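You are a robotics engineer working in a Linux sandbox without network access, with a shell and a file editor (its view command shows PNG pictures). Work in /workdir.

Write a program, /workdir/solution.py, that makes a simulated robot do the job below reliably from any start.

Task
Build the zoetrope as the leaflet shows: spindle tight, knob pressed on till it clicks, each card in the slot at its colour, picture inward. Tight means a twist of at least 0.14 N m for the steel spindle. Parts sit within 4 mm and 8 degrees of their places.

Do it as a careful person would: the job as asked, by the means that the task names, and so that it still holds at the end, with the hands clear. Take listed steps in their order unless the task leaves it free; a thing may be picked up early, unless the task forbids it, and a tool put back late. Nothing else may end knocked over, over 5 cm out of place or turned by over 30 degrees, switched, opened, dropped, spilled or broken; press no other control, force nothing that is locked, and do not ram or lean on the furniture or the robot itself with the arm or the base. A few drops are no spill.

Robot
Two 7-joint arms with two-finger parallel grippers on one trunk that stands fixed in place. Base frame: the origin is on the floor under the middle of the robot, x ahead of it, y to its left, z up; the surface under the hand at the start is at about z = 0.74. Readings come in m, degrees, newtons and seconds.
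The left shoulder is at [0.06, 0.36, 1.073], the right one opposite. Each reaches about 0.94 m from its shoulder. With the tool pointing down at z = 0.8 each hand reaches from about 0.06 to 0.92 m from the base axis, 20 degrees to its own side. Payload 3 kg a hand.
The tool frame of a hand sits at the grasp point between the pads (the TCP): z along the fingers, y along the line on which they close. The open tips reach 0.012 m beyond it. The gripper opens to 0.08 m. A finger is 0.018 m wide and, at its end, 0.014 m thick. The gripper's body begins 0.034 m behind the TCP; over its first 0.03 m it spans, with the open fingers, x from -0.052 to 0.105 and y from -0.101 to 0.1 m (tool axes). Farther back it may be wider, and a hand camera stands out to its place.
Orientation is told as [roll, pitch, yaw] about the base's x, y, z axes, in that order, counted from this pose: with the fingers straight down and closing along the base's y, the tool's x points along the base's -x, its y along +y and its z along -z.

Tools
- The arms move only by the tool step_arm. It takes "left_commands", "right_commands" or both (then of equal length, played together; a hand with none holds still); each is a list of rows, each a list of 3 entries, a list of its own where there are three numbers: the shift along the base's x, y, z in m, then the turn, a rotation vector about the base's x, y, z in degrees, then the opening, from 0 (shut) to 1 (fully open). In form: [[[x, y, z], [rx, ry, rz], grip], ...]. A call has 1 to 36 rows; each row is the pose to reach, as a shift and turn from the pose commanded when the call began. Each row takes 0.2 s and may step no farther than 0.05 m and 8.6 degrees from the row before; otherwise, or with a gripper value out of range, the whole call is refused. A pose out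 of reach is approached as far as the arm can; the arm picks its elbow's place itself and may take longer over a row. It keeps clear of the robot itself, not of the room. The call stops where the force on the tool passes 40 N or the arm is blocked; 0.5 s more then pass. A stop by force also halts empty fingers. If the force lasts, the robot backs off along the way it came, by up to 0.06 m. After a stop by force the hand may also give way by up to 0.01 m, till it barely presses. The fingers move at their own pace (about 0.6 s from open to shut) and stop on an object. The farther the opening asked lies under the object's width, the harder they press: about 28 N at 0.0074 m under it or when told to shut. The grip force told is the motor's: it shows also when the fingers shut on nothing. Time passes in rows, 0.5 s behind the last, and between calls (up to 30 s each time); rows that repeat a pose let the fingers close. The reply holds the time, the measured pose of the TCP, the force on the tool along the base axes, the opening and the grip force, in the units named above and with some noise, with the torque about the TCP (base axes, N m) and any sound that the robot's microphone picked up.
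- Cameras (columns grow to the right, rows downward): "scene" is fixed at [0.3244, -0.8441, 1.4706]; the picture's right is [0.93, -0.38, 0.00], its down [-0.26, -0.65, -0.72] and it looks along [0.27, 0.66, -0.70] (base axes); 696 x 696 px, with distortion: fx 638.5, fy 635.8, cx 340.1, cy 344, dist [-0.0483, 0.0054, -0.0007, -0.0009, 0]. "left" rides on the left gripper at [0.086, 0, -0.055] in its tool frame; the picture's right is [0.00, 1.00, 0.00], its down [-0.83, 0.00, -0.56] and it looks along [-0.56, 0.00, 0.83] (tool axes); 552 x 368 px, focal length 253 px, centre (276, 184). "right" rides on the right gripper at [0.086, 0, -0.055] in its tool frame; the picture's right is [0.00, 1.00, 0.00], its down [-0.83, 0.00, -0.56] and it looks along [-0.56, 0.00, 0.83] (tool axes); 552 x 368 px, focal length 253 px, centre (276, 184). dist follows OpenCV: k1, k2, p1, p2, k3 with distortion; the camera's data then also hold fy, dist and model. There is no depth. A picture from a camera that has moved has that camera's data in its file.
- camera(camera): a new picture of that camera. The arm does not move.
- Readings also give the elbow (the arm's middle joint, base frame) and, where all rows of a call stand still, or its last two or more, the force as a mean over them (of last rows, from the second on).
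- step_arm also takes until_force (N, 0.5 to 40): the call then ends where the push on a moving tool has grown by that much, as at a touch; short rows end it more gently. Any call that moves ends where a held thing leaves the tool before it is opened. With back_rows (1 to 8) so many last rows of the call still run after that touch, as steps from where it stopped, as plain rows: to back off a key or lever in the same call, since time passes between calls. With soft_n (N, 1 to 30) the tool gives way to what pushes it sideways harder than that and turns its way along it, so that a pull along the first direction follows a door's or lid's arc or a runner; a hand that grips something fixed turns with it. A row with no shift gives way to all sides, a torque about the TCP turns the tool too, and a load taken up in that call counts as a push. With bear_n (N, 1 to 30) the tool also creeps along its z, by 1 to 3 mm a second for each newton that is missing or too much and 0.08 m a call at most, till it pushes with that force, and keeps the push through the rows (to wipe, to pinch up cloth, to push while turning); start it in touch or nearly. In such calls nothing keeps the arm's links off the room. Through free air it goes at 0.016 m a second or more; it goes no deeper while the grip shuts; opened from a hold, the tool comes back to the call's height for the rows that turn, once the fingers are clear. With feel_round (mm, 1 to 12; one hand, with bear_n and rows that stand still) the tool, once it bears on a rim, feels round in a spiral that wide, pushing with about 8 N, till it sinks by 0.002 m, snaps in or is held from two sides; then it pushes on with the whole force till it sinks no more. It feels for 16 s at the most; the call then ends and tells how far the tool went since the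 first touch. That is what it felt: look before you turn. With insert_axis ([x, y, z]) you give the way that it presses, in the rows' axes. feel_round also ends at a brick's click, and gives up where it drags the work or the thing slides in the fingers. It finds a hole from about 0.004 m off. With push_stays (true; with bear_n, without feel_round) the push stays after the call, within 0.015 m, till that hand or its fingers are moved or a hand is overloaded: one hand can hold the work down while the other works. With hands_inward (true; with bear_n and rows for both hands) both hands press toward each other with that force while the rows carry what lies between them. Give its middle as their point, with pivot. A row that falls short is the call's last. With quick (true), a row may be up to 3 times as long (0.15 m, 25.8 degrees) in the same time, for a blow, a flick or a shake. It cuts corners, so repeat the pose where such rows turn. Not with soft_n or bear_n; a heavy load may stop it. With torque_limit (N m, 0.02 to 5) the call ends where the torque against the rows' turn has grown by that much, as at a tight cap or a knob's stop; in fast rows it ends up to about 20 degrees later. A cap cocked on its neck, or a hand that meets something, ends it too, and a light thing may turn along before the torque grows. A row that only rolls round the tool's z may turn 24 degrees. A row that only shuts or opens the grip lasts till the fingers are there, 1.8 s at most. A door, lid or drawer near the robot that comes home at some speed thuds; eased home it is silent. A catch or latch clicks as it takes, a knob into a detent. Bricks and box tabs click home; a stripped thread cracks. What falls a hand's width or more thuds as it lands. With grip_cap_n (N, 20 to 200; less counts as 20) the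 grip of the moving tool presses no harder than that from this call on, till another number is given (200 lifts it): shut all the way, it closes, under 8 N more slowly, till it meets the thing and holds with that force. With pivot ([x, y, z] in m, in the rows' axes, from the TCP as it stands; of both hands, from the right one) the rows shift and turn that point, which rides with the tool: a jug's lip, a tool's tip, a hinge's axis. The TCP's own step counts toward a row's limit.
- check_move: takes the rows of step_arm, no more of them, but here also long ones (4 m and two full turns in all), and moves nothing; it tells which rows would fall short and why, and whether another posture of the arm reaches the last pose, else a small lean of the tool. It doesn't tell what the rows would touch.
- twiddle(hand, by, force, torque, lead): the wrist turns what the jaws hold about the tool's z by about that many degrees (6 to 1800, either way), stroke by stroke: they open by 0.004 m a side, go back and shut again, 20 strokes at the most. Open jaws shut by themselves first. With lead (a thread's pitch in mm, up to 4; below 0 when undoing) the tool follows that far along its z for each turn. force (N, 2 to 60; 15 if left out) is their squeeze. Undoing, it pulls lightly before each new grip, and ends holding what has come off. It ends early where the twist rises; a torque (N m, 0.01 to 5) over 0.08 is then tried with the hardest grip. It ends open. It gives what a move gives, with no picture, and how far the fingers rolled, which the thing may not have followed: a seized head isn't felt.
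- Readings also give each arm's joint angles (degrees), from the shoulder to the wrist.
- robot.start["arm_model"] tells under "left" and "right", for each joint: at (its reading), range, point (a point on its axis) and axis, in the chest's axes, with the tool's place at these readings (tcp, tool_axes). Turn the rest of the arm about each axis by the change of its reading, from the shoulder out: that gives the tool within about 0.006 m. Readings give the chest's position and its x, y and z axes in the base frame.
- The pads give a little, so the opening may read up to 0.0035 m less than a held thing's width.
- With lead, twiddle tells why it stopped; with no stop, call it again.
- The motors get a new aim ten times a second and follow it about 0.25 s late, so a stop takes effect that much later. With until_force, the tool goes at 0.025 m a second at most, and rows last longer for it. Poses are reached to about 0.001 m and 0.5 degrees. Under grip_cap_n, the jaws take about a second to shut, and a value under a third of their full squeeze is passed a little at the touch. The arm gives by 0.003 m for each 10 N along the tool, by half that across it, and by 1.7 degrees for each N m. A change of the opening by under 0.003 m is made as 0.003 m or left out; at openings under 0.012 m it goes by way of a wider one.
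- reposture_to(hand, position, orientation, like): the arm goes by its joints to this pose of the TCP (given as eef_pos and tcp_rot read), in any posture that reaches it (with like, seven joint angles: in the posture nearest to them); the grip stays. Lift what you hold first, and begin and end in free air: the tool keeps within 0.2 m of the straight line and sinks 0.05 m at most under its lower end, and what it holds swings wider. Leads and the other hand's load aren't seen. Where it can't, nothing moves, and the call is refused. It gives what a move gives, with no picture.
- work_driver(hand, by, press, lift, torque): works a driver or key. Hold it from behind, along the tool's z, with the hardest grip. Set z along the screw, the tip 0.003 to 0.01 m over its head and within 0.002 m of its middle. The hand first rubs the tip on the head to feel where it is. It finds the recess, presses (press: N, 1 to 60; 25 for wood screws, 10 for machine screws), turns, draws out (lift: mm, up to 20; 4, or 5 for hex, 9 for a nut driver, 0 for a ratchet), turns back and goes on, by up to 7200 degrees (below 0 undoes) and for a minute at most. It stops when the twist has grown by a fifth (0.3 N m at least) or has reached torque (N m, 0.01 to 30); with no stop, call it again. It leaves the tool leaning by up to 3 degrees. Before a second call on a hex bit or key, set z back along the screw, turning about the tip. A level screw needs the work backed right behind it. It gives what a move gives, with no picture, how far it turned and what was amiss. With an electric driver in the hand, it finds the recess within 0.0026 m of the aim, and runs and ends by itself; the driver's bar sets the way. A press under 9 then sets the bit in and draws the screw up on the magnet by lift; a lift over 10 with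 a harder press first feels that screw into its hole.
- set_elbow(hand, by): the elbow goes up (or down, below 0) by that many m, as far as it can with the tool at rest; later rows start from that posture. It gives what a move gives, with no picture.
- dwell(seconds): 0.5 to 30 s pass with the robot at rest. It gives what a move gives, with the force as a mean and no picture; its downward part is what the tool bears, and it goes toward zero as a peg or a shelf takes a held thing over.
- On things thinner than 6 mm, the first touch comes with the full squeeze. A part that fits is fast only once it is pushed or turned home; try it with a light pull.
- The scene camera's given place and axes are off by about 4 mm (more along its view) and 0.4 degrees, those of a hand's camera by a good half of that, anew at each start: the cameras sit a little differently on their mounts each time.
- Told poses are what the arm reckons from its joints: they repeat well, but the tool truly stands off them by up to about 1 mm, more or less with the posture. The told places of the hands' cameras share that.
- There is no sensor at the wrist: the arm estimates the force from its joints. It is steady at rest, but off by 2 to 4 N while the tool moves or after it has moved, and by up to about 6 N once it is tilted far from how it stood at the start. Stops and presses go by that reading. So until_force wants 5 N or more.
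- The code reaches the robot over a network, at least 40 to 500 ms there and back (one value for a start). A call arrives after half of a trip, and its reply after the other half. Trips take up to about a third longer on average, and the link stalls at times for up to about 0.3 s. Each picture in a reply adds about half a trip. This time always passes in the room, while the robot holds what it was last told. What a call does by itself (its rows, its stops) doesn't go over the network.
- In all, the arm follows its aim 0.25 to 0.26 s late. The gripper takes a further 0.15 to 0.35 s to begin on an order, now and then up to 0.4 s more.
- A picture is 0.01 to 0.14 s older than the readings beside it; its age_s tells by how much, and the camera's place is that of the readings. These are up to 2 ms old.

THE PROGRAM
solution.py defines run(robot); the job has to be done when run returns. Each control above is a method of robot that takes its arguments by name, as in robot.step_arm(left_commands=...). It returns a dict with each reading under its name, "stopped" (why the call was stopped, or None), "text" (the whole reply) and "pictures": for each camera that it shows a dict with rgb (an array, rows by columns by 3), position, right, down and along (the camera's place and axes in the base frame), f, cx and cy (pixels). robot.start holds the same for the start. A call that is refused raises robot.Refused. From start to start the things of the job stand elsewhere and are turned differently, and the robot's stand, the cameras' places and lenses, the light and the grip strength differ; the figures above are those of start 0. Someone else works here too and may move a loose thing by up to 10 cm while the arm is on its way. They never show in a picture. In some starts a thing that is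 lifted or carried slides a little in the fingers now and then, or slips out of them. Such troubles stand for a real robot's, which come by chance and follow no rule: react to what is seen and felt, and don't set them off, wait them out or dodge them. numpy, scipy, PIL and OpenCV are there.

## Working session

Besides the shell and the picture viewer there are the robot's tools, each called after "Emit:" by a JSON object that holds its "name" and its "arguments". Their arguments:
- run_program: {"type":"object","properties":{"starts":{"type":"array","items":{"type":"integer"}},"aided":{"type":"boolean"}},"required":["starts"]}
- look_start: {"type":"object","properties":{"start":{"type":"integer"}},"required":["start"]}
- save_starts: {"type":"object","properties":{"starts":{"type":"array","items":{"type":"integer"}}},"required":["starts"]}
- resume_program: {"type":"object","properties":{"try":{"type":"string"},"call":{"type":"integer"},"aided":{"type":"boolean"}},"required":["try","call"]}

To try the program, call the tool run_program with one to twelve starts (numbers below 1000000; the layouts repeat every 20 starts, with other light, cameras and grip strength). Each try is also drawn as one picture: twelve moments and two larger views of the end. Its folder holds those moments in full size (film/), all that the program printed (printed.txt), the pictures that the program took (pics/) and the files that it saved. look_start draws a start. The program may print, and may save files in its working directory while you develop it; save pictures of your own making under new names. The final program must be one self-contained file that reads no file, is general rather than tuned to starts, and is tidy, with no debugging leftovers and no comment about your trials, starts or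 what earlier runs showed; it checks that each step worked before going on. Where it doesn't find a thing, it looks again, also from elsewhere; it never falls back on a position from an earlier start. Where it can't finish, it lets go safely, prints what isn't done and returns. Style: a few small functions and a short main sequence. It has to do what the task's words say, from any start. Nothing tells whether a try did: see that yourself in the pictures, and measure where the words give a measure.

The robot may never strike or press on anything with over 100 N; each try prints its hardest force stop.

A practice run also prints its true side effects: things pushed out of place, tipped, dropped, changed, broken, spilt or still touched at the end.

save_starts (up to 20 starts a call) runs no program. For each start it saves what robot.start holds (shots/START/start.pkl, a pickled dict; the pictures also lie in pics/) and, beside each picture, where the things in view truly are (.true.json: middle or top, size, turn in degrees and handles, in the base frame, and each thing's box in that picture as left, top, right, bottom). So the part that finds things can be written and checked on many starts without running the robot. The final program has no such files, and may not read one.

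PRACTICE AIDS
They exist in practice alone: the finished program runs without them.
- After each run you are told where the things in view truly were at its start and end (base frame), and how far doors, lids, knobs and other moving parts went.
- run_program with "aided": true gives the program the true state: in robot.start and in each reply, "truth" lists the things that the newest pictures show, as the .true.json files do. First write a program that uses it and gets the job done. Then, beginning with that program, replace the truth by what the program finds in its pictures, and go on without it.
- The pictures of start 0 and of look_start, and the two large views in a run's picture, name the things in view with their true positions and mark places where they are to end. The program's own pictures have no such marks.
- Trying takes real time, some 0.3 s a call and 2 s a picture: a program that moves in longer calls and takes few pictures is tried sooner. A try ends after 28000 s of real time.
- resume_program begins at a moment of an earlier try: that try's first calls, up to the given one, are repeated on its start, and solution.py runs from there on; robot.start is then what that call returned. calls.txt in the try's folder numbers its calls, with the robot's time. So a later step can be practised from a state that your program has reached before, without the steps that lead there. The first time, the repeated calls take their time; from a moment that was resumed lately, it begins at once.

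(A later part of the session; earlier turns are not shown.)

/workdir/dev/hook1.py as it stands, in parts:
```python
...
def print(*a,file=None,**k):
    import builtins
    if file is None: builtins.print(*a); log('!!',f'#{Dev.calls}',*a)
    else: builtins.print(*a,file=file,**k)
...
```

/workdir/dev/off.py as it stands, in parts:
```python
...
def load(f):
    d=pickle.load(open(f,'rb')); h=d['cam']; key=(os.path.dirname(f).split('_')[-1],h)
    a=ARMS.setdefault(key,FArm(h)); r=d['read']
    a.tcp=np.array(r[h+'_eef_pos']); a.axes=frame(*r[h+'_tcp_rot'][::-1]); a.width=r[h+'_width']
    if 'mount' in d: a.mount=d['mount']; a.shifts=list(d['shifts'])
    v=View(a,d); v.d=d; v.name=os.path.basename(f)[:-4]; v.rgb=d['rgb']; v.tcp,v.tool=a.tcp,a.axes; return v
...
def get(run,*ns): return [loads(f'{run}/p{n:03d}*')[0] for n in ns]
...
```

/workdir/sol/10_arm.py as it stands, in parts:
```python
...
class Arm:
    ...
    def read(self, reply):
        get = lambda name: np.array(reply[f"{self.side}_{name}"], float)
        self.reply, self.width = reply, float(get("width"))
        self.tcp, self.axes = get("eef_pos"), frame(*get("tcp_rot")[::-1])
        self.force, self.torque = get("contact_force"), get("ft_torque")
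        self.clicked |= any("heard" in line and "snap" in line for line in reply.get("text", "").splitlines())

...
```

```bash
cd /workdir; cat sol/50_bench.py sol/60_hands.py
```

```text
Grip = namedtuple("Grip", "pos ang gap width")
SURE = {FOOT: 0.45, SPINDLE: 0.33, RING: 0.35, KNOB: 0.35, DISH: 0.45, CARD: 0.35}  # scores that count as seen
HOLD = {FOOT: (0.036, 0.07), SPINDLE: (0.037, 0.026), RING: (0.0085, 0.036), KNOB: (0.009, 0.036),
        DISH: (0.022, 0.05), CARD: (-0.006, 0.022)}  # the TCP's height over an upright part's origin; the opening


class Bench:
    """The robot and what it knows of the table."""

    def __init__(self, robot):
        self.robot, self.left, self.right = robot, Arm(robot, "left"), Arm(robot, "right")
        self.arms = (self.left, self.right)
        self.foot = self.dish = self.wood = None
        self.guesses, self.cards, self.built = {}, {}, []
        self.rack, self.searches = np.array([0.66, 0.32]), 0

    def other(self, arm):
        return self.left if arm is self.right else self.right

    def arm_for(self, point):
        """The arm on that side of the table, with the other one out of its way."""
        return self.use(self.right if point[1] < 0.13 else self.left)

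    def use(self, arm):
        idle = self.other(arm)
        if abs(idle.pos[1]) < 0.3 or idle.pos[0] > 0.45:
            idle.park()
        return arm

    def obstacles(self, *but):
        """Points on everything that stands about, but for some shapes."""
        parts = [self.foot, self.dish, *[finds[0] for finds in self.guesses.values() if finds]]
        parts = [part for part in parts if part.shape not in but] + list(self.cards.values())
        return np.vstack([self.wood] + [part.at(part.shape.hull()) for part in parts])


def sweep(arm, xs, ys, attempt):
    """Pictures from a grid of places over the table, which differ from one attempt to the next."""
    views = []
    for row, y in enumerate(ys):
        for x in xs[::1 - 2 * (row % 2)]:
            arm.go(np.array([x + 0.02 * attempt, y + 0.04 * attempt, 0.99]), [15 * attempt * arm.sign], 0.0)
            views.append(arm.look())
    return views


def survey_parts(bench, attempt=0):
    """Look over the table for the foot and for the parts that are still loose."""
    arm = bench.use(bench.right)
    views = sweep(arm, (0.44, 0.62), (-0.49, -0.27, -0.05), attempt)
    if "dish" in bench.built:
        bench.dish = spot_dish(views, area((0.44, 0.84), (-0.25, 0.25), 0, 0.005), SEATS["dish"])
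    else:
        bench.foot = spot_foot(views, area((0.42, 0.88), (-0.3, 0.25), BOARD, 0.005))
        places = area((0.44, 0.86), (-0.64, 0.1), 0, 0.006)
        bench.dish = ranked(spot_dish(views, places, level) for level in (BOARD, TABLE))[0]
    if not arm.mount.any():
        fit(bench.dish, views, [0.004, 0.004, 0, 0, 0, 3], calibrate=arm)
    bench.wood = spot_wood(views, area((0.38, 0.9), (-0.66, 0.3), BOARD, 0.002))
    places = area((0.39, 0.82), (-0.62, 0.16), 0.76, 0.002)
    bench.guesses = {shape: spot_small(shape, views, places, [bench.foot, bench.dish])
                     for shape in (SPINDLE, RING, KNOB) if shape.name not in bench.built}


def survey_cards(bench):
    """Look over the rack for the cards that are still in it."""
    x, y = bench.rack
    views = sweep(bench.use(bench.left), (x - 0.17, min(x - 0.01, 0.72)), (y + 0.08, y - 0.12), bench.searches % 3)
    cards = spot_cards(views, area((x - 0.25, x + 0.26), (y - 0.28, y + 0.28), RACK_TOP, 0.042))
    wanted = [colour for colour in COLOURS if colour not in bench.built]
    cards = [card for card in cards if apart(card.pos, bench.foot.pos) > 0.1][:len(wanted)]
    bench.cards, bench.searches = name_cards(cards, views, wanted), bench.searches + 1
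    if len(cards) > 5:
        bench.rack = np.mean([card.pos[:2] for card in cards], axis=0)


def survey(bench):
    for attempt in range(3):
        survey_parts(bench, attempt)
        if bench.foot.score > SURE[FOOT] and bench.dish.score > SURE[DISH]:
            break
    else:
        raise Mishap("the foot or the dish is not to be seen")
    survey_cards(bench)


def inspect(bench, guess):
    """Look at a loose part from two sides. Returns what is found near there, and the pictures."""
    arm, middle = bench.arm_for(guess.pos), np.r_[guess.pos[:2], 0.765]
    arm.gap = 0.08
    yaw = heading(middle - arm.shoulder)
    views = [arm.look_at(middle, yaw + side, -10, 0.19) for side in (-35, 35)]
    if guess.shape is DISH:
        finds = ranked(spot_dish(views, middle + grid(0.12, 0.005), level) for level in (BOARD, TABLE))
    else:
        finds = spot_small(guess.shape, views, middle + grid(0.12, 0.002), [bench.foot, bench.dish], 3)
    return finds[0] if finds else Part(guess.shape, middle), views


def locate(bench, shape):
    """Find a loose part and measure it from close by; search the table anew if it has gone."""
    for attempt in range(3):
        for guess in [bench.dish] if shape is DISH else bench.guesses[shape][:attempt + 1]:
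            for _ in range(2):
                part, views = inspect(bench, guess)
                if part.score > SURE[shape] and apart(part.pos, guess.pos) < 0.025:
                    remember(bench, part)
                    return part, views
                guess = part if part.score > SURE[shape] else guess
        survey_parts(bench, attempt + 1)
    raise Mishap(f"the {shape.name} is not to be found")


def remember(bench, part):
    if part.shape is FOOT:
        bench.foot = part
    elif part.shape is DISH:
        bench.dish = part
    elif part.shape is not CARD:
        bench.guesses[part.shape] = [part]


def see_base(bench, view):
    """Measure where the work stands: by its foot, or by its dish once that is on. Tells whether it is seen."""
    on = "dish" in bench.built
    base = follow(bench.dish if on else bench.foot, [view])
    if base.score < SURE[base.shape] or on and not dots_agree(base, view):
        places = bench.foot.pos + 0.02 * UP + grid(0.13, 0.004)
        base = spot_dish([view], places, SEATS["dish"]) if on else spot_foot([view], places)
    if base.score > SURE[base.shape]:
        bench.foot = Part(FOOT, [*base.pos[:2], TABLE])
        remember(bench, base)
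    return base.score > SURE[base.shape]


def find_base(bench):
    """Look for the work with a free hand, from afar and from several sides, and then from close by."""
    arm = bench.use(bench.left if bench.right.held else bench.right)
    for side in (0, -40, 40):
        yaw = heading(bench.foot.pos - arm.shoulder) + side
        look = lambda distance: arm.look_at(bench.foot.pos + 0.04 * UP, yaw, 10, distance)
        if see_base(bench, look(0.33)) and see_base(bench, look(0.24)):
            return
    raise Mishap("the work is not to be found")


def watch_base(bench, view):
    """Make sure by a picture that the work still stands where it did. Returns its axis."""
    old = bench.foot
    if not see_base(bench, view):
        find_base(bench)
        raise Mishap("the work was out of sight")
    if apart(bench.foot.pos, old.pos) > 0.004:
        raise Mishap("the work has moved")
    return bench.foot.pos * [1, 1, 0]


def dots_agree(dish, view):
    """Whether the dots show their colours where the dish's turn puts them."""
    pixels = view.project(dish.at([0.056 * slot_side(k) + 0.0055 * UP for k in range(12)]))
    seen = sample(view.clear, pixels) > 0.99
    misfit = lambda turn: np.median(np.linalg.norm((sample(view.lab, pixels) - np.roll(TONES, turn, 0))[seen, 1:], axis=1))
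    return seen.sum() > 3 and min(range(12), key=misfit) == 0


def calibrate(bench, arm):
    """Fit the mount of an arm's camera to pictures of the foot from several sides and heights."""
    bench.use(arm)
    arm.gap, views = 0.08, []
    for shift, height, turn in [(-0.08, 0.9, -70), (0.08, 0.9, -70), (0, 0.83, -70), (0, 0.86, 20),
                                (0, 0.83, 110), (0, 0.92, 110)]:
        yaw = arm.easy_yaw(bench.foot.pos) + turn * arm.sign
        arm.go(bench.foot.pos * [1, 1, 0] + [0, shift * arm.sign, height], [yaw], over=0.83 if views else 0.92)
        views.append(arm.look())
    before = arm.mount
    bench.foot = spot_foot(views[-2:], bench.foot.pos + 0.02 * UP + grid(0.13, 0.005))
    foot = fit(bench.foot, views, [0.01, 0.01, 0, 0, 0, 0], calibrate=arm, reaches=(12, 8, 5, 3, 2, 2))
    singles = [follow(foot, [view]) for view in views]
    if any(single.score < SURE[FOOT] or apart(single.pos, foot.pos) > 0.001 for single in singles):
        arm.mount = before
        raise Mishap("the pictures of the foot disagree")
    bench.foot = foot


def clearance(cloud, pos, ang, gap):
    """How near the hand comes to the points, at a pose."""
    boxes = [((-0.03, -0.1, -0.12), (0.03, 0.1, -0.034)), ((-0.052, -0.02, -0.073), (-0.03, 0.02, -0.038)),
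             ((0.03, -0.015, -0.07), (0.105, 0.015, -0.04)), ((-0.055, -0.055, -0.25), (0.055, 0.055, -0.1)),
             ((-0.009, gap / 2, -0.008), (0.009, gap / 2 + 0.014, 0.012)),
             ((-0.011, gap / 2, -0.034), (0.011, gap / 2 + 0.028, -0.008))]
    local = (cloud[(cloud[:, 2] > pos[2] - 0.012) & (apart(cloud, pos) < 0.22)] - pos) @ frame(*ang)
    local[:, 1] = abs(local[:, 1])
    outside = [np.maximum(np.array(low) - local, local - np.array(high)).max(1) for low, high in boxes]
    return np.min(outside, initial=0.1)


def grips(arm, part):
    """The ways to take a part from where it rests."""
    shape, (rise, gap), easy = part.shape, HOLD[part.shape], arm.easy_yaw(part.pos)
    if shape is CARD:
        return [Grip(part.at(rise * UP), (wrapped(heading(part.rot[:, 0]) + side, easy), 0, 0), gap, shape.width)
                for side in (-90, 90)]
    if standing(part):
        pos = part.pos + (rise if part.axis[2] > 0 else 0.012) * UP
        if arm.spare(pos) < 0.02:
            return [Grip(pos, (heading(pos - arm.shoulder), -25, 0), gap, shape.width)]
        return [Grip(pos, (yaw * arm.sign, 0, 0), gap, shape.width) for yaw in range(-75, 106, 15)]
    if shape is SPINDLE:
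        slope = np.degrees(np.arcsin(part.axis[2]))
        angles = [(wrapped(heading(part.axis) - 90 * side, easy), 0, slope * side) for side in (1, -1)]
        return [Grip(part.pos - 0.0172 * frame(*ang)[:, 2], ang, 0.025, 0.014) for ang in angles]
    level = unit(part.axis * [1, 1, 0])
    return [Grip(part.pos + 0.004 * UP + shift * level, (wrapped(heading(level) + side, easy), -8, 0), gap, shape.width)
            for shift in (0, -0.003, 0.003, -0.006, 0.006) for side in (0, 180)]


def safest_grip(bench, arm, part):
    """Which of the grips keeps the hand clear of things, with its wrist at ease and its slim side ahead."""
    cloud = bench.obstacles(part.shape)
    cloud = cloud[apart(cloud, part.pos) > part.shape.radius + 0.002]

    def merit(grip):
        strain = max(abs(grip.ang[0] - arm.easy_yaw(grip.pos)) - 150, 0) + 0.1 * abs(grip.ang[0])
        return min(clearance(cloud, *grip[:3]), 0.007) - 0.0001 * strain - 0.3 * apart(grip.pos, part.pos)

    return int(np.argmax([merit(grip) for grip in grips(arm, part)]))


def shut_on(arm, part, width):
    """Close the fingers on a part and make sure that it is between them."""
    arm.jaws(0.0)
    if not width - max(0.0012, 0.15 * width) < arm.width < width + 0.003:
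        raise Mishap(f"the fingers missed the {part.shape.name}")
    arm.held, arm.looks, arm.grip_width = arm.in_tool(part), None, arm.width


def grasp(arm, part, grip):
    """Go down to a grip from over it, take the part and lift it."""
    arm.free(grip.pos + 0.028 * UP, [wrapped(grip.ang[0], arm.ang[0]), *grip.ang[1:]])
    if arm.touch(grip.pos, 7):
        if arm.tcp[2] - grip.pos[2] > 0.003:
            raise Mishap(f"the fingers met something over the {part.shape.name}")
        arm.move(arm.pos + 0.001 * UP)
    shut_on(arm, part, grip.width)
    if part.shape is not CARD:
        regard(arm, arm.look())
    arm.plan(arm.pos + 0.02 * UP, step=0.01).free(arm.pos + 0.06 * UP)


def pick(bench, arm, part, views):
    """Take a part with its safest grip, after a last look from right over it."""
    choice = safest_grip(bench, arm, part)
    grip = grips(arm, part)[choice]
    arm.go(grip.pos + 0.045 * UP, grip.ang, grip.gap)
    view = arm.look()
    now = follow(part, [view], 0.008)
    if now.score < 0.6 * SURE[part.shape] or apart(now.pos, part.pos) > 0.004:
        raise Mishap(f"the {part.shape.name} is no longer where it was")
    part = refit(part, views + [view])
    grasp(arm, part, grips(arm, part)[choice])


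def holder(bench):
    """The arm that has a part between its fingers, if any."""
    for arm in bench.arms:
        if arm.held and arm.width < 0.5 * arm.grip_width:
            arm.held = None
    return next((arm for arm in bench.arms if arm.held), None)


def regard(arm, view):
    """Follow a slide of the held part in the fingers, by how its look has changed since they shut on it."""
    before = arm.looks or arm.held
    part = scan(arm.carried(before), [view], np.arange(0.002, -0.015, -0.0005)[:, None] * UP, 1.0)
    now = arm.in_tool(fit(part, [view], [0.0007, 0.0003, 0.002, 0.3, 1, 0], arm.axes, reaches=(4, 3, 2, 2)))
    if arm.looks and (np.linalg.norm(now.pos - before.pos) > 0.001 or np.linalg.norm(now.axis - before.axis) > 0.04):
        arm.held = Part(now.shape, arm.held.pos + now.pos - before.pos, now.rot @ before.rot.T @ arm.held.rot)
        arm.looks = now
    arm.looks = arm.looks or now


def show_card(bench, arm):
    """Measure how a card sits in the fingers. Its own hand sees it edge on, so the other one looks at it."""
    arm.go(np.array([0.5, 0.12, 1.0]), [0], over=1.0)
    views = [bench.other(arm).look_at(arm.tcp - 0.035 * UP, yaw, -40, 0.3) for yaw in (65, 85)]
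    card = arm.carried()
    tilts = [Rotation.from_rotvec(arm.axes[:, 1] * tilt, degrees=True).as_matrix() for tilt in range(-30, 31, 3)]
    shifts = grid(0.018, 0.0015)[:, [0, 2, 1]] @ arm.axes.T
    card = ranked(scan(Part(CARD, card.pos, tilt @ card.rot), views, shifts) for tilt in tilts)[0]
    card = fit(card, views, [0.002, 0.0003, 0.002, 0, 2, 0], arm.axes)
    bench.use(arm)
    if card.score > SURE[CARD]:
        arm.held = arm.in_tool(card)


def release(arm, gap, back):
    """Open the fingers and draw the hand back along itself."""
    arm.jaws(gap)
    arm.held = None
    arm.plan(arm.pos - 0.015 * arm.axes[:, 2], step=0.008).free(arm.pos - back * arm.axes[:, 2])


def free_place(bench, arm, ang, gap, near):
    """A place on the table, near a point, where the hand has room at an orientation."""
    cloud = bench.obstacles(arm.held.shape)[::3]
    places = area((0.45, 0.7), (-0.55, 0.2), TABLE + 0.014, 0.025)
    room = [min(clearance(cloud, place, ang, gap), apart(cloud, place).min() - 0.04, 0.02) for place in places]
    return places[np.argmax(np.array(room) - 0.01 * apart(places, near))]


def lay_flat(bench, arm):
    """Set a ring or knob that was taken on its edge down aslant, so that it settles on its face."""
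    ang, shape = (170 * arm.sign, 44, 0), arm.held.shape
    place = free_place(bench, arm, ang, 0.05, arm.shoulder + [0.42, 0.2 * arm.sign, 0])
    arm.go(place + 0.03 * UP, ang)
    arm.touch(place - 0.004 * UP, 5)
    arm.move(arm.pos + 0.001 * UP)
    remember(bench, arm.carried())
    release(arm, 0.045, 0.07)
    arm.free([*arm.pos[:2], 0.92])


def hand_over(bench, giver):
    """Pass a lying spindle or an upturned knob to the other hand, which takes it from its top."""
    taker, shape, sign = bench.other(giver), giver.held.shape, giver.sign
    if shape is SPINDLE:
        giving, taking = (0 if giver.held.axis[1] * sign > 0 else 180 * sign, 0, 0), (-90 * sign, -102, 0)
    else:
        giving, taking = (0, 0, 90 * sign), (90 * sign, 90, 0)
    rise, gap = HOLD[shape]
    giver.go(np.array([0.5, -0.02 * sign, 1.04]), giving, over=1.0)
    view = giver.look()
    regard(giver, view)
    way = frame(*taking)[:, 2]
    taker.go(giver.carried().at(rise * UP) - 0.09 * way, taking, gap, over=1.0)
    part = giver.carried()
    taker.free(part.at(rise * UP) - 0.04 * way)
    if taker.touch(part.at(rise * UP), 7):
        taker.free(taker.pos - 0.09 * way)
        raise Mishap(f"the other hand bumped into the {shape.name}")
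    try:
        shut_on(taker, part, shape.width)
    except Mishap:
        release(taker, gap, 0.09)
        raise
    regard(taker, taker.look())
    release(giver, 0.045, 0.06)
    giver.free(giver.pos - [0, 0.1 * sign, 0])
    giver.park()
    taker.free(taker.pos + [0, 0.05 * sign, 0], [0])


def fetch(bench, shape):
    """Get a part into a hand, the right way up. Returns that arm."""
    for _ in range(6):
        arm = holder(bench)
        if arm is None:
            part, views = locate(bench, shape)
            pick(bench, views[0].arm, part, views)
        elif arm.held.axis[2] < -0.8:
            return bench.use(arm)
        elif shape is SPINDLE or arm.held.axis[2] > 0.8:
            hand_over(bench, arm)
        else:
            lay_flat(bench, arm)
    raise Mishap(f"the {shape.name} does not come the right way up")


def upright(arm, yaw):
    """The tool's orientation at which the held part stands upright."""
    return yaw, np.degrees(np.arctan2(arm.held.axis[0], -arm.held.axis[2])), 0.0


def carry(arm, goal, yaw, over=0.92):
    """Bring the held part's origin to a point, upright."""
    ang = upright(arm, yaw)
    arm.go(goal - frame(*ang) @ arm.held.pos, ang, over=over)


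def lower(arm, goal, yaw, entry, slack):
    """Lower the held part from just over its entry to the goal, feeling for the hole if it stands on a rim.

    Tells whether it has come to rest on something, within the slack over the goal.
    """
    carry(arm, np.r_[goal[:2], entry + 0.008], yaw)
    arm.free(arm.pos + (goal - arm.carried().pos) * [1, 1, 0])
    above = lambda: arm.carried().pos[2] - goal[2]
    rests = arm.touch(arm.pos - above() * UP)
    if above() > slack and arm.held.shape is not CARD:
        arm.move(hold=2, bear_n=8, feel_round=4)
        arm.pos = arm.tcp
        rests = arm.touch(arm.pos - above() * UP)
    if above() > slack:
        raise Mishap(f"the {arm.held.shape.name} does not go in")
    return rests
```

```bash
cd /workdir; cat sol/70_steps.py sol/90_main.py; cat dev/hook1.py dev/mk3.sh dev/off.py dev/ed.py
```

```text
def place_foot(bench):
    """Draw the foot nearer if it stands too far for the hands to work all round it."""
    lack = lambda place: max(0.097 - bench.left.spare(place + 0.14 * UP), 0.07 - bench.right.spare(place + 0.14 * UP))
    arm = bench.use(bench.right)
    if not holder(bench):
        if lack(bench.foot.pos) < 0:
            return
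        find_base(bench)
        pick(bench, arm, bench.foot, [])
    cloud, places = bench.obstacles(FOOT)[::3], area((0.5, 0.74), (-0.15, 0.16), TABLE, 0.01)
    room = [min(np.min(apart(cloud, place) - 0.065 - (cloud[:, 2] > 0.8) * 0.05), 0.04)
            - max(lack(place) + 0.03, 0) - 0.05 * apart(place, bench.foot.pos) for place in places]
    carry(arm, places[np.argmax(room)] + 0.015 * UP, arm.ang[0], over=0.83)
    arm.touch(arm.pos - 0.02 * UP, 8)
    bench.foot = Part(FOOT, [*arm.carried().pos[:2], TABLE])
    release(arm, 0.07, 0.07)


def over_base(bench, arm, height, yaw):
    """Carry the held part over the spindle's place, and measure both there. Returns that place."""
    carry(arm, bench.foot.pos * [1, 1, 0] + height * UP, yaw)
    view = arm.look()
    regard(arm, view)
    return watch_base(bench, view)


def stroke(arm, middle):
    """Turn the gripped spindle clockwise through the wrist's range, bearing down on it."""
    arm.move(ang=(middle - 155, *arm.ang[1:]), turn=8.3 if abs(arm.ang[1]) > 0.01 else 23, bear_n=12)


def start_spindle(bench):
    """Set the spindle's stub in the foot and give it a first turn, so that the thread catches."""
    arm = fetch(bench, SPINDLE)
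    middle, caught = arm.easy_yaw(bench.foot.pos), SEATS["spindle"] + THREAD
    axis = over_base(bench, arm, 0.83, middle + 155)
    lower(arm, axis + (caught - 0.003) * UP, middle + 155, caught + 0.0015, 0.006)
    stroke(arm, middle)
    if arm.carried().pos[2] > caught:
        arm.move(ang=(middle + 155, *arm.ang[1:]))
        raise Mishap("the spindle's thread does not catch")
    arm.jaws(0.026)
    arm.held, bench.screwing = None, arm
    bench.guesses.pop(SPINDLE)


def screw_spindle(bench):
    """Screw the spindle down by its shaft, stroke by stroke, till its collar lies on the foot."""
    arm, height = bench.screwing, SEATS["spindle"] + THREAD
    middle, (rise, gap) = arm.easy_yaw(bench.foot.pos), HOLD[SPINDLE]
    for _ in range(12):
        arm.go(bench.foot.pos * [1, 1, 0] + (height + rise) * UP, [arm.ang[0]], gap)
        arm.free(ang=[middle + 155], turn=23)
        view = arm.look()
        axis = watch_base(bench, view)
        spindle = scan(Part(SPINDLE, axis + SEATS["spindle"] * UP), [view], np.arange(-0.001, 0.01, 0.0003)[:, None] * UP)
        before, height = height, fit(spindle, [view], [0, 0, 0.001, 0, 0, 0], reaches=(3, 2)).pos[2]
        arm.free(axis + (height + rise) * UP)
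        shut_on(arm, spindle, SPINDLE.width)
        stroke(arm, middle)
        stalled = before - height < 0.3 * PITCH or spindle.pos[2] - arm.carried().pos[2] > 2.2 * PITCH
        arm.jaws(gap)
        arm.held = None
        if stalled and height < SEATS["spindle"] + 0.0035:
            return arm.free([*arm.pos[:2], 0.92])
    raise Mishap("the spindle does not screw down")


def tighten_spindle(bench):
    """Turn the spindle by its collar, with a light grip that slips once it is tight, till that is felt twice."""
    arm = bench.use(bench.right)
    arm.go(bench.foot.pos * [1, 1, 0] + 0.9 * UP, [arm.easy_yaw(bench.foot.pos) + 100], 0.048)
    collar, cloud = watch_base(bench, arm.look()) + 0.7915 * UP, bench.obstacles(FOOT, SPINDLE)
    room = lambda yaw: min(0.01, *[clearance(cloud, collar, (yaw - turn, 55), 0.048) for turn in (0, 20, 45)])
    yaw = max(arm.easy_yaw(collar) + np.arange(135, 60, -15), key=room)
    back = collar - 0.05 * frame(yaw, 55)[:, 2]
    arm.go(back, (yaw, 55), over=0.9)
    felt = 0
    for _ in range(12):
        arm.free(collar, (yaw, 55), step=0.012)
        arm.jaws(0.0, grip_cap_n=22)
        if not 0.024 < arm.width < 0.031:
            break
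        arm.plan(collar - 0.005 * UP, step=0.002).move(ang=(yaw - 45, 55), turn=4, hold=2)
        loaded = arm.torque[2]
        arm.move(gap=0.048, hold=2)
        felt = felt + 1 if abs(loaded - arm.torque[2]) > 0.16 else 0
        if felt == 2:
            break
    arm.jaws(0.048, grip_cap_n=200)
    arm.plan(arm.pos - 0.05 * arm.axes[:, 2], step=0.015).free([*arm.pos[:2] - 0.05 * arm.axes[:2, 2], 0.92])
    if felt < 2:
        raise Mishap("the spindle does not feel tight")


def seated(bench, arm, shape):
    """Check by a picture that a ring or knob sits in its place."""
    view = arm.look()
    part = follow(Part(shape, watch_base(bench, view) + SEATS[shape.name] * UP), [view], 0.001)
    if part.score < SURE[shape] or apart(part.pos, bench.foot.pos) > 0.0025:
        raise Mishap(f"the {shape.name} does not sit in its place")
    bench.guesses.pop(shape)


def fit_ring(bench):
    """Thread the ring on the spindle and let it go just over the collar."""
    arm = fetch(bench, RING)
    yaw = heading(bench.foot.pos - arm.shoulder)
    axis = over_base(bench, arm, 0.87, yaw)
    lower(arm, axis + (SPINDLE_TIP - 0.031 - arm.held.pos[2]) * UP, yaw, SPINDLE_TIP + 0.005, 0.01)
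    release(arm, 0.04, 0.07)
    seated(bench, arm, RING)


def fit_dish(bench):
    """Thread the dish on the spindle. It hides the foot, so it is let go only once it is felt to rest."""
    if holder(bench):
        find_base(bench)
    arm = fetch(bench, DISH)
    yaw = heading(bench.foot.pos - arm.shoulder)
    carry(arm, bench.foot.pos * [1, 1, 0] + 0.86 * UP, yaw)
    regard(arm, arm.look())
    if not lower(arm, bench.foot.pos * [1, 1, 0] + (SEATS["dish"] - 0.006) * UP, yaw, SPINDLE_TIP, 0.01):
        raise Mishap("the dish finds no spindle")
    release(arm, 0.05, 0.09)
    dish = spot_dish([arm.look()], bench.foot.pos + grid(0.02, 0.004), SEATS["dish"])
    if dish.score < SURE[DISH] or apart(dish.pos, bench.foot.pos) > 0.003:
        raise Mishap("the dish does not sit in its place")
    bench.dish = dish


def fit_knob(bench):
    """Set the knob on the spindle's tip, as far as it goes lightly."""
    arm = fetch(bench, KNOB)
    yaw = heading(bench.foot.pos - arm.shoulder)
    axis = over_base(bench, arm, 0.885, yaw)
    lower(arm, axis + SEATS["knob"] * UP, yaw, SPINDLE_TIP + 0.009, 0.0075)
    release(arm, 0.04, 0.06)


def press_knob(bench):
    """Press on the knob with the shut fingers till it clicks."""
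    arm = min(bench.arms, key=lambda arm: apart(arm.pos, bench.foot.pos))
    bench.use(arm).go(bench.foot.pos * [1, 1, 0] + 0.91 * UP, [heading(bench.foot.pos - arm.shoulder)], 0.0)
    home = watch_base(bench, arm.look()) + (SEATS["knob"] + 0.009 + 0.012) * UP
    arm.free(home + 0.01 * UP)
    if not arm.clicked:
        arm.move(home - 0.008 * UP, step=0.001, hold=1, until_force=28)
    arm.free([*arm.pos[:2], 0.91], gap=0.04)
    if not arm.clicked:
        raise Mishap("the knob does not click")
    seated(bench, arm, KNOB)


def slot_of(dish, colour):
    """The card of a colour as it is to stand, its picture inward."""
    side = dish.rot @ slot_side(list(COLOURS).index(colour))
    return Part(CARD, np.r_[(dish.pos + SLOT_RING * side)[:2], SEATS["card"]], turned(heading(side)))


def fetch_card(bench, arm, colour):
    """Take a card from the rack, after a look at its face, so that the wrist is at ease there and at its slot."""
    if colour not in bench.cards:
        survey_cards(bench)
    if colour not in bench.cards:
        raise Mishap(f"the {colour} card is not to be found")
    known, slot = bench.cards[colour], slot_of(bench.dish, colour)
    turn = heading(slot.rot[:, 0]) - heading(known.rot[:, 0])
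    strain = lambda yaw: max(abs(yaw - arm.easy_yaw(known.pos)), abs(wrapped(yaw + turn - arm.easy_yaw(slot.pos))))
    choice = np.argmin([strain(grip.ang[0]) for grip in grips(arm, known)])
    grip = grips(arm, known)[choice]
    arm.go(grip.pos + 0.05 * UP - 0.055 * known.rot[:, 0], grip.ang, grip.gap)
    view = arm.look()
    card = follow(known, [view], 0.01)
    if card.score < 0.48 or colour not in name_cards([card], [view], list(bench.cards)):
        bench.cards = {}
        raise Mishap(f"the {colour} card is no longer where it was")
    if not shows_picture(card, view):
        bench.cards[colour] = Part(CARD, card.pos, turned(heading(card.rot[:, 0]) + 180))
        raise Mishap(f"the {colour} card shows its back")
    card = Part(CARD, np.r_[card.at(-0.075 * UP)[:2], RACK_TOP], turned(heading(card.rot[:, 0])))
    bench.cards = {name: Part(CARD, other.pos + card.pos - known.pos, other.rot)
                   for name, other in bench.cards.items() if name != colour}
    grasp(arm, card, grips(arm, card)[choice])


def fit_card(bench, colour):
    """Stand a card in the slot at its colour."""
    arm = bench.use(bench.left)
    if holder(bench):
        show_card(bench, arm)
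    else:
        fetch_card(bench, arm, colour)
    yaw_at = lambda slot: wrapped(heading(slot.rot[:, 0]) - 90 * np.sign(arm.held.rot[1, 0]), arm.easy_yaw(slot.pos))
    slot = slot_of(bench.dish, colour)
    carry(arm, slot.pos + 0.035 * UP, yaw_at(slot), over=0.98)
    watch_base(bench, arm.look())
    slot = slot_of(bench.dish, colour)
    lower(arm, slot.pos - 0.002 * UP, yaw_at(slot), SEATS["card"] + 0.013, 0.008)
    release(arm, 0.016, 0.05)
    view = arm.look()
    watch_base(bench, view)
    slot = slot_of(bench.dish, colour)
    leans = [Part(CARD, slot.at([0.084 * np.sin(np.radians(lean)), 0, 0]), turned(heading(slot.rot[:, 0]), lean))
             for lean in range(-6, 7)]
    if ranked(scan(card, [view], grid(0.001, 0.001), 1.0) for card in leans)[0].score < SURE[CARD]:
        raise Mishap(f"the {colour} card does not stand in its slot")


def recover(bench):
    """After a mishap, take the hands up into free air; an empty one opens first."""
    holder(bench)
    for arm in bench.arms:
        if arm.pos[2] < 0.9:
            if not arm.held and arm.gap < 0.015:
                arm.jaws(arm.width + 0.015)
            arm.plan(arm.pos + 0.02 * UP, step=0.01).free([*arm.pos[:2], 0.94])


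def attempt(bench, name, step, *args):
    """Do a step, starting it anew after a mishap. Tells whether it is done."""
    for count in range(5):
        try:
            if count:
                recover(bench)
            step(bench, *args)
            bench.built.append(name)
            return True
        except (Mishap, bench.robot.Refused) as mishap:
            print(f"{name}: {mishap}")
    return False


def run(robot):
    bench = Bench(robot)
    steps = [("survey", survey), ("foot", place_foot), ("right camera", calibrate, bench.right),
             ("left camera", calibrate, bench.left), ("spindle", start_spindle), ("screwing", screw_spindle),
             ("tightening", tighten_spindle), ("ring", fit_ring), ("dish", fit_dish), ("knob", fit_knob),
             ("click", press_knob)]
    cards = [(colour, fit_card, colour) for colour in COLOURS]
    if all(attempt(bench, *step) for step in steps):
        for card in cards:
            attempt(bench, *card)
    for arm in bench.arms:
        arm.park()
    missing = [name for name, *_ in steps + cards if name not in bench.built]
    print("Not done: " + ", ".join(missing) if missing else "The zoetrope is built.")


# ---- dev hook
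import os, sys, pickle, time, traceback, copy
np.set_printoptions(precision=4,suppress=True,linewidth=250)
LOG=open('log.txt','a') if os.path.exists('printed.txt') else sys.stdout
def log(*a): print(*a,file=LOG,flush=True)
class Dev: truth=None; n=0; calls=0; t=0; known={}
class Spy:
    def __init__(s,robot): s._r=robot; s.start=robot.start; s.Refused=robot.Refused; Dev.truth=robot.start.get('truth'); Dev.last=robot.start
    def __getattr__(s,name):
        f=getattr(s._r,name)
        def g(**k):
            r=f(**k); Dev.calls+=1
            if r.get('truth'): Dev.truth=r['truth']
            if 'left_eef_pos' in r:
                Dev.last=r; Dev.t=r['t']
                ex=[l[:200] for l in r['text'].split('\n') if not l.startswith(('left','right','chest','t:','stops so','stopped','truth'))]
                if ex and any(ex): log('      text',Dev.calls,ex,r.get('heard'))
                for kk in r:
                    if 'out of reach' in kk:
                        h=kk.split()[0]; log('      REACH',Dev.calls,h,r[kk][:230],r[h+'_eef_pos'],r[h+'_tcp_rot'],r[h+'_joint angles'])
                fr=[f.name for f in traceback.extract_stack()]
                if any(v in fr for v in VERBOSE):
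                    h='left' if 'left_commands' in k else 'right'; tr={t['name'].split()[-1]:t for t in Dev.truth or []}
                    log('      .',Dev.calls,fr[-4:-2][0],h[0],r[h+'_eef_pos'],r[h+'_tcp_rot'],'w',r[h+'_width'],'F',r[h+'_contact_force'],'T',r[h+'_ft_torque'][2],[tr[n]['yaw'] for n in ('foot','spindle') if n in tr])
                if r['stopped'] and "row's line" not in r['stopped']: log('      STOP',Dev.calls,r['stopped'][:200])
            if name=='camera':
                c=k['camera']; d=dict(r['pictures'][c]); a=getattr(Dev.bench,c)
                d.update(read={k:v for k,v in Dev.last.items() if k not in('pictures','text','arm_model','truth')},truth=Dev.truth,cam=c,mount=a.mount,shifts=a.shifts[:12],held=a.held and (a.held.shape.name,a.held.pos,a.held.rot),call=Dev.calls)
                tag=sys._getframe(2).f_code.co_name; tag=sys._getframe(3).f_code.co_name if tag=='look_at' else tag
                pickle.dump(d,open(f'p{Dev.n:03d}_{c}_{tag}.pkl','wb')); Dev.n+=1
            return r
        return g
TO={'foot':-.017,'spindle':-.021,'dish':-.015,'card':.042}
def terr(p):
    if p is None: return 'None'
    s=f'{p.shape.name} {p.pos} s{p.score:.2f}'
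    c=[t for t in Dev.truth or [] if p.shape.name in t['name'].split()[-1:]]
    if c:
        o=p.pos-TO.get(p.shape.name,0)*p.axis; t=min(c,key=lambda t:np.linalg.norm(t['centre']-o)); s+=f" err{((o-t['centre'])*1000).round(1)} tilt{t['tilt']}"
    return s
def wrap(name,after):
    f=globals()[name]
    def g(*a,**k):
        r=f(*a,**k)
        try: log('  ',f'#{Dev.calls} p{Dev.n-1}',name,after(r,*a))
        except Exception: log(traceback.format_exc())
        return r
    globals()[name]=g
wrap('survey_parts',lambda r,b,*a:'\n      '.join([terr(b.foot),terr(b.dish)]+[terr(g[0])+' '+str([round(float(p.score),2) for p in g[1:]]) for g in b.guesses.values() if g]))
wrap('survey_cards',lambda r,b,*a:' '.join(f'{n[:3]}{c.score:.2f}' for n,c in b.cards.items()))
wrap('calibrate',lambda r,b,a:f'{terr(b.foot)} {(a.mount[:3]*1000).round(1)} {np.degrees(a.mount[3:]).round(2)}')
wrap('inspect',lambda r,*a:terr(r[0]))
wrap('shut_on',lambda r,a,p,w:f'{terr(p)} w{a.width} ang{a.ang.round()} held{(a.held.pos*1000).round(1)}')
wrap('watch_base',lambda r,b,v:terr(b.dish if 'dish' in b.built else b.foot))
wrap('lower',lambda r,a,g,*x:f'{terr(a.carried())} above{(a.carried().pos[2]-g[2])*1000:.1f} F{a.force}')
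wrap('stroke',lambda r,a,m:f'{terr(a.carried())} F{a.force} T{a.torque[2]}')
_regard=regard
def regard(arm,view):
    h=arm.held; e=terr(arm.carried()); _regard(arm,view)
    log('  ',f'#{Dev.calls} p{Dev.n-1} regard',e[e.find('err'):],'->',terr(arm.carried()),f'{arm.looks.score:.2f}','d',((arm.held.pos-h.pos)*1000).round(1),'pitch',round(upright(arm,0)[1],1))
_attempt=attempt
def attempt(bench,name,*a):
    if name in bench.built: return True
    Dev.bench=bench; log(f'== {name} #{Dev.calls} t{Dev.t} real{time.time()-Dev.t0:.0f}'); save_state(bench,name)
    r=_attempt(bench,name,*a)
    if name==STOP_AFTER: raise SystemExit
    return r
def print(*a,file=None,**k):
    import builtins
    if file is None: builtins.print(*a); log('!!',f'#{Dev.calls}',*a)
    else: builtins.print(*a,file=file,**k)
SH={s.name:s for s in (FOOT,SPINDLE,RING,KNOB,DISH,CARD)}
class Pk(pickle.Pickler):
    def persistent_id(s,o):
        if isinstance(o,Spy): return ('robot',)
        if isinstance(o,(Turned,Dish,Card)): return ('shape',o.name)
        if isinstance(o,type) and o.__name__ in ('Part','Arm','Bench','Grip'): return ('cls',o.__name__)
class Up(pickle.Unpickler):
    def persistent_load(s,p): return Dev.robot if p[0]=='robot' else SH[p[1]] if p[0]=='shape' else globals()[p[1]]
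def save_state(b,name):
    for a in b.arms: a.reply={k:v for k,v in a.reply.items() if k not in('pictures','arm_model')}
    with open(f'state_{Dev.calls}.st','wb') as f: Pk(f).dump(b)
STOP_AFTER=RESUME=None
VERBOSE=['tighten_spindle','press_knob','lay_flat']
wrap('show_card',lambda r,b,a:terr(a.carried())+str(a.held.pos))
_sp=shows_picture
def shows_picture(card,view):
    log('   card',terr(card),card_tone(card,[view]).round(),np.ptp(card_patch(card, view, 0.042, 0.068)[:, 1]).round()); return _sp(card,view)
_run=run
def run(robot):
    Dev.t0=time.time()
    Dev.robot=Spy(robot)
    if RESUME:
        b=Up(open('/workdir/runs/%s/state_%d.st'%RESUME,'rb')).load(); Dev.calls=RESUME[1]; Dev.bench=b
        Bench.__new__=lambda c,r:b; Bench.__init__=lambda s,r:None
    try: _run(Dev.robot)
    except SystemExit: pass
    except Exception: log(traceback.format_exc()); raise
    log('end',Dev.t,Dev.calls,time.time()-Dev.t0)
#!/bin/bash
# mk3.sh [extra.py...] : solution = sol/* + hook + extras
cd /workdir; cat sol/*.py dev/hook1.py "$@" > solution.py; python -m py_compile solution.py
# offline helpers: exec the solution parts, load pickles as Views
import sys,glob,pickle,os,time,numpy as np,cv2
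os.chdir('/workdir')
for _f in sorted(glob.glob('sol/*.py')): exec(compile(open(_f).read(),_f,'exec'))
np.set_printoptions(precision=4,suppress=True,linewidth=200)
class FArm:
    def __init__(s,side): s.side=side; s.shifts=[]; s.mount=np.zeros(6)
ARMS={}
def load(f):
    d=pickle.load(open(f,'rb')); h=d['cam']; key=(os.path.dirname(f).split('_')[-1],h)
    a=ARMS.setdefault(key,FArm(h)); r=d['read']
    a.tcp=np.array(r[h+'_eef_pos']); a.axes=frame(*r[h+'_tcp_rot'][::-1]); a.width=r[h+'_width']
    if 'mount' in d: a.mount=d['mount']; a.shifts=list(d['shifts'])
    v=View(a,d); v.d=d; v.name=os.path.basename(f)[:-4]; v.rgb=d['rgb']; v.tcp,v.tool=a.tcp,a.axes; return v
def loads(pat):
    vs=[load(f) for f in sorted(glob.glob('runs/'+pat+'.pkl'))]
    for v in vs: v.mount=None
    return vs
def truth(vs,n):
    for v in vs[::-1]:
        for t in v.d['truth'] or []:
            if t['name'].endswith(n) or t['name'].startswith(n+' '): return t
def crop(v,P,pts=None,half=.03,size=300,txt=''):
    c=v.project(np.array(P)); h=half*v.focal/np.linalg.norm(np.array(P)-v.eye); s=size/(2*h)
    M=np.array([[s,0,size/2-s*c[0]],[0,s,size/2-s*c[1]]]); im=cv2.warpAffine(np.ascontiguousarray(v.rgb[...,::-1]),M,(size,size),flags=cv2.INTER_CUBIC)
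    if pts is not None:
        for q in v.project(pts): cv2.circle(im,tuple(np.int32(np.round((M@[*q,1])*16)).tolist()),16,(0,255,0),-1,cv2.LINE_AA,4)
    cv2.putText(im,txt or v.name,(3,12),0,.4,(0,255,255),1); return im
def sheet(ims,cols,out):
    H=max(i.shape[0] for i in ims);W=max(i.shape[1] for i in ims); S=np.zeros((H*((len(ims)+cols-1)//cols),W*cols,3),np.uint8)
    for k,i in enumerate(ims): S[k//cols*H:k//cols*H+i.shape[0],k%cols*W:k%cols*W+i.shape[1]]=i if i.ndim==3 else i[...,None]
    cv2.imwrite('v/'+out+'.png',S)
def cal(s,h):
    vs=loads(f'018_start{s}/p*{h}_cal')
    if vs: fit(Part(FOOT,np.r_[truth(vs,'foot')['centre'][:2],.74]),vs,[.01,.01,0,0,0,0],calibrate=vs[0].arm,reaches=(10,6,4,3,2,2))
SH={s.name:s for s in (FOOT,SPINDLE,RING,KNOB,DISH,CARD)}
def held(v):
    n,p,r=v.d['held']; return Part(SH[n],v.tcp+v.tool@p,v.tool@r)
def get(run,*ns): return [loads(f'{run}/p{n:03d}*')[0] for n in ns]
def show(v,part,half=.03,size=300): return crop(v,part.pos,part.outline(v)[0][::2],half,size,v.name[:24])
import re
def sub(f,a,b):
    f='/workdir/'+f; s=open(f).read(); assert s.count(a)==1,(f,a,s.count(a)); open(f,'w').write(s.replace(a,b))
def put(f,name,text):
    """replace top-level def (text may be '' to delete or hold several defs)"""
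    f='/workdir/'+f; s=open(f).read()
    m=re.search(r'^def '+name+r'\(.*?(?=^\S|\Z)',s,re.S|re.M); assert m,name
    t=text.strip('\n'); tail='\n' if m.end()==len(s) else '\n\n\n'
    s=s[:m.start()]+(t+tail if t else '')+s[m.end():]; open(f,'w').write(s.rstrip('\n')+'\n')
```

```bash
cd /workdir; ls runs | tail -12; for s in 4 18; do echo == $s; grep -n -B8 -A8 "left the tool\|thud" runs/022_start$s/log.txt | cut -c1-260 | head -70; done
```

```text
019_start8
020_start1
020_start18
020_start4
020_start8
021_start18
022_start10
022_start13
022_start18
022_start3
022_start4
022_start8
== 4
159-   #367 p86 watch_base dish [ 0.6527 -0.0284  0.798 ] s0.72 err[ 0.7 -0.4  0. ] tilt0
160-   #370 p86 lower card [ 0.5764 -0.0065  0.8855] s0.00 err[ 0.4 -0.4  0.5] tilt0 above0.5 F[-1.8 -2.8  1.8]
161-   #373 p87 watch_base dish [ 0.6524 -0.0281  0.798 ] s0.74 err[ 0.4 -0.1  0. ] tilt0
162-== brown #373 t711.5 real1133
163-   card card [0.5784 0.2897 0.83  ] s0.70 err[ 0.9 -1.1 -0. ] tilt2 [37. 13. 20.] 47.0
164-   #378 p88 shut_on card [0.581  0.2901 0.83  ] s0.00 err[ 0.  -0.9 -0. ] tilt0 w0.0017 ang[-83.   0.   0.] held[ 0.  -0.  -5.8]
165-   #381 p89 watch_base dish [ 0.6531 -0.028   0.798 ] s0.65 err[1.1 0.  0. ] tilt0
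166-!! #384 brown: the card does not go in
167:      text 386 ['heard: thud'] thud
168:      STOP 386 stopped in row 11 (left hand): the held thing left the tool; the commanded pose is now the measured one
169:!! #386 brown: the left arm stopped in row 11 (left hand): the held thing left the tool; the commanded pose is now the measured one
170-   #394 p93 survey_cards bla0.80 gre0.71 whi0.69
171-!! #394 brown: the brown card is not to be found
172-   #402 p97 survey_cards bla0.78 gre0.73 whi0.69 bro0.53
173-   card card [0.4341 0.3712 0.8295] s0.49 err[-77.6 160.5   0.8] tilt2 [69.  5. 31.] 5.0
174-!! #404 brown: the brown card shows its back
175-!! #407 brown: the brown card is no longer where it was
176-== grey #407 t777.5 real1238
177-   #415 p103 survey_cards bla0.81 gre0.75 bro0.64 whi0.48
== 18
162-   card card [0.6041 0.3095 0.83  ] s0.66 err[ 0.6 -0.7  0. ] tilt2 [83. -0. 11.] 45.0
163-   #406 p93 shut_on card [0.6068 0.3091 0.83  ] s0.00 err[-0.2 -0.9 -0. ] tilt0 w0.0018 ang[-96.   0.   0.] held[-0.1 -0.  -5.5]
164-   #409 p94 watch_base dish [0.6424 0.0115 0.798 ] s0.66 err[ 0.4 -0.5  0. ] tilt0
165-   #412 p94 lower card [0.6784 0.0818 0.8852] s0.00 err[ 0.4 -0.2  0.2] tilt0 above0.2 F[-1.5  1.2 -1.1]
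166-   #415 p95 watch_base dish [0.6425 0.0111 0.798 ] s0.63 err[ 0.5 -0.9  0. ] tilt0
167-== black #415 t880.8 real1329
168-   card card [0.7427 0.3679 0.83  ] s0.70 err[ 0.  -0.3  0. ] tilt2 [23.  2.  4.] 45.0
169-   #420 p96 shut_on card [0.745  0.3675 0.83  ] s0.00 err[ 0.  -0.5 -0. ] tilt0 w0.0018 ang[-96.   0.   0.] held[-0.1  0.  -6. ]
170:      text 422 ['heard: thud'] thud
171:      STOP 422 stopped in row 13 (left hand): the held thing left the tool; the commanded pose is now the measured one
172:!! #422 black: the left arm stopped in row 13 (left hand): the held thing left the tool; the commanded pose is now the measured one
173-   #430 p100 survey_cards 
174-!! #430 black: the black card is not to be found
175-   #438 p104 survey_cards 
176-!! #438 black: the black card is not to be found
177-   #446 p108 survey_cards 
178-!! #446 black: the black card is not to be found
179-   #454 p112 survey_cards 
180-!! #454 black: the black card is not to be found
```

View /workdir/start0/pics/000_scene.png

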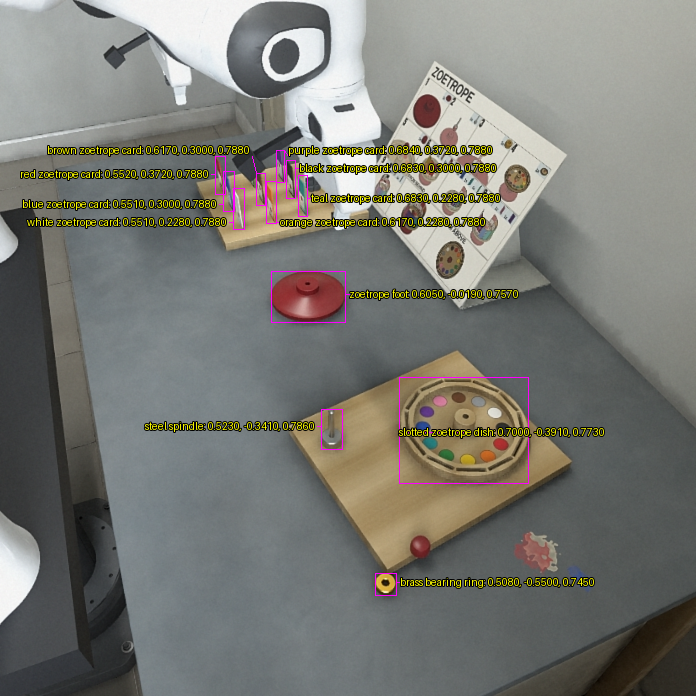

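```bash
cd /workdir; cat > /tmp/a.py <<'E'
exec(open('/workdir/dev/off.py').read())
for run,ns,name in (('022_start4',(88,89,90),'brown'),('022_start18',(96,97,100),'black')):
    for v in get(run,*ns):
        t=[t for t in v.d['truth'] if t['name'].startswith(name)]
        print(v.name,v.tcp,t and {k:t[0][k] for k in t[0] if k!='box'})
E
python /tmp/a.py; sed -n 378,388p runs/022_start4/calls.txt | cut -c1-250; sed -n 418,424p runs/022_start18/calls.txt | cut -c1-250; ls runs/022_start4 | grep -v "^p[0-9]\|^state"; cat runs/022_start4/printed.txt | tail -5; python -c "
import json;d=json.load(open('/workdir/shots/0/pics/000_scene.true.json'));print([ (t['name'],t.get('size')) for t in (d if isinstance(d,list) else d['things'])])"
```

```text
p088_left_fetch_card [0.5271 0.2855 0.8725] {'name': 'brown zoetrope card', 'centre': [0.579, 0.291, 0.788], 'size': [0.036, 0.002, 0.084], 'yaw': -84.0, 'tilt': 2, 'foot_top_z': [0.746, 0.83]}
p089_left_fit_card [0.5987 0.0296 0.9162] {'name': 'brown zoetrope card', 'centre': [0.598, 0.029, 0.88], 'size': [0.036, 0.002, 0.084], 'yaw': 43.0, 'tilt': 0, 'foot_top_z': [0.838, 0.922]}
p090_left_sweep [0.4641 0.4132 0.9903] {'name': 'brown zoetrope card', 'centre': [0.5, 0.149, 0.757], 'size': [0.036, 0.002, 0.084], 'yaw': 7.0, 'tilt': 68, 'foot_top_z': [0.74, 0.774]}
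p096_left_fetch_card [0.6925 0.3728 0.8747] {'name': 'black zoetrope card', 'centre': [0.744, 0.368, 0.788], 'size': [0.036, 0.002, 0.084], 'yaw': -96.0, 'tilt': 2, 'foot_top_z': [0.746, 0.83]}
p097_left_sweep [0.5594 0.4907 0.9897] {'name': 'black zoetrope card', 'centre': [0.712, 0.107, 0.741], 'size': [0.036, 0.002, 0.084], 'yaw': -21.0, 'tilt': 90, 'foot_top_z': [0.74, 0.742]}
p100_left_sweep [0.5593 0.2904 0.9899] {'name': 'black zoetrope card', 'centre': [0.712, 0.107, 0.741], 'size': [0.036, 0.002, 0.084], 'yaw': -21.0, 'tilt': 90, 'foot_top_z': [0.74, 0.742]}
378 720.6 s step_arm
379 722.6 s step_arm
380 728.3 s step_arm
381 728.6 s camera
382 729.9 s step_arm
383 731.0 s step_arm
384 733.0 s step_arm
385 735.0 s step_arm
386 737.6 s step_arm
387 740.4 s step_arm
388 740.6 s camera
418 887.3 s step_arm
419 889.8 s step_arm
420 891.4 s step_arm
421 893.5 s step_arm
422 897.0 s step_arm
423 900.5 s step_arm
424 901.0 s camera
calls.txt
film
film.png
log.txt
pics
printed.txt
solution.py
brown: the brown card is not to be found
brown: the brown card shows its back
brown: the brown card is no longer where it was
grey: the grey card is no longer where it was
Not done: brown
[('zoetrope foot', [0.13, 0.13, 0.034]), ('brass bearing ring', [0.024, 0.024, 0.01]), ('red zoetrope card', [0.036, 0.002, 0.084]), ('orange zoetrope card', [0.036, 0.002, 0.084]), ('yellow zoetrope card', [0.036, 0.002, 0.084]), ('green zoetrope card', [0.036, 0.002, 0.084]), ('teal zoetrope card', [0.036, 0.002, 0.084]), ('blue zoetrope card', [0.036, 0.002, 0.084]), ('purple zoetrope card', [0.036, 0.002, 0.084]), ('pink zoetrope card', [0.036, 0.002, 0.084]), ('brown zoetrope card', [0.036, 0.002, 0.084]), ('grey zoetrope card', [0.036, 0.002, 0.084]), ('white zoetrope card', [0.036, 0.002, 0.084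]), ('black zoetrope card', [0.036, 0.002, 0.084]), ('slotted zoetrope dish', [0.176, 0.176, 0.03]), ('steel spindle', [0.028, 0.028, 0.076])]
```

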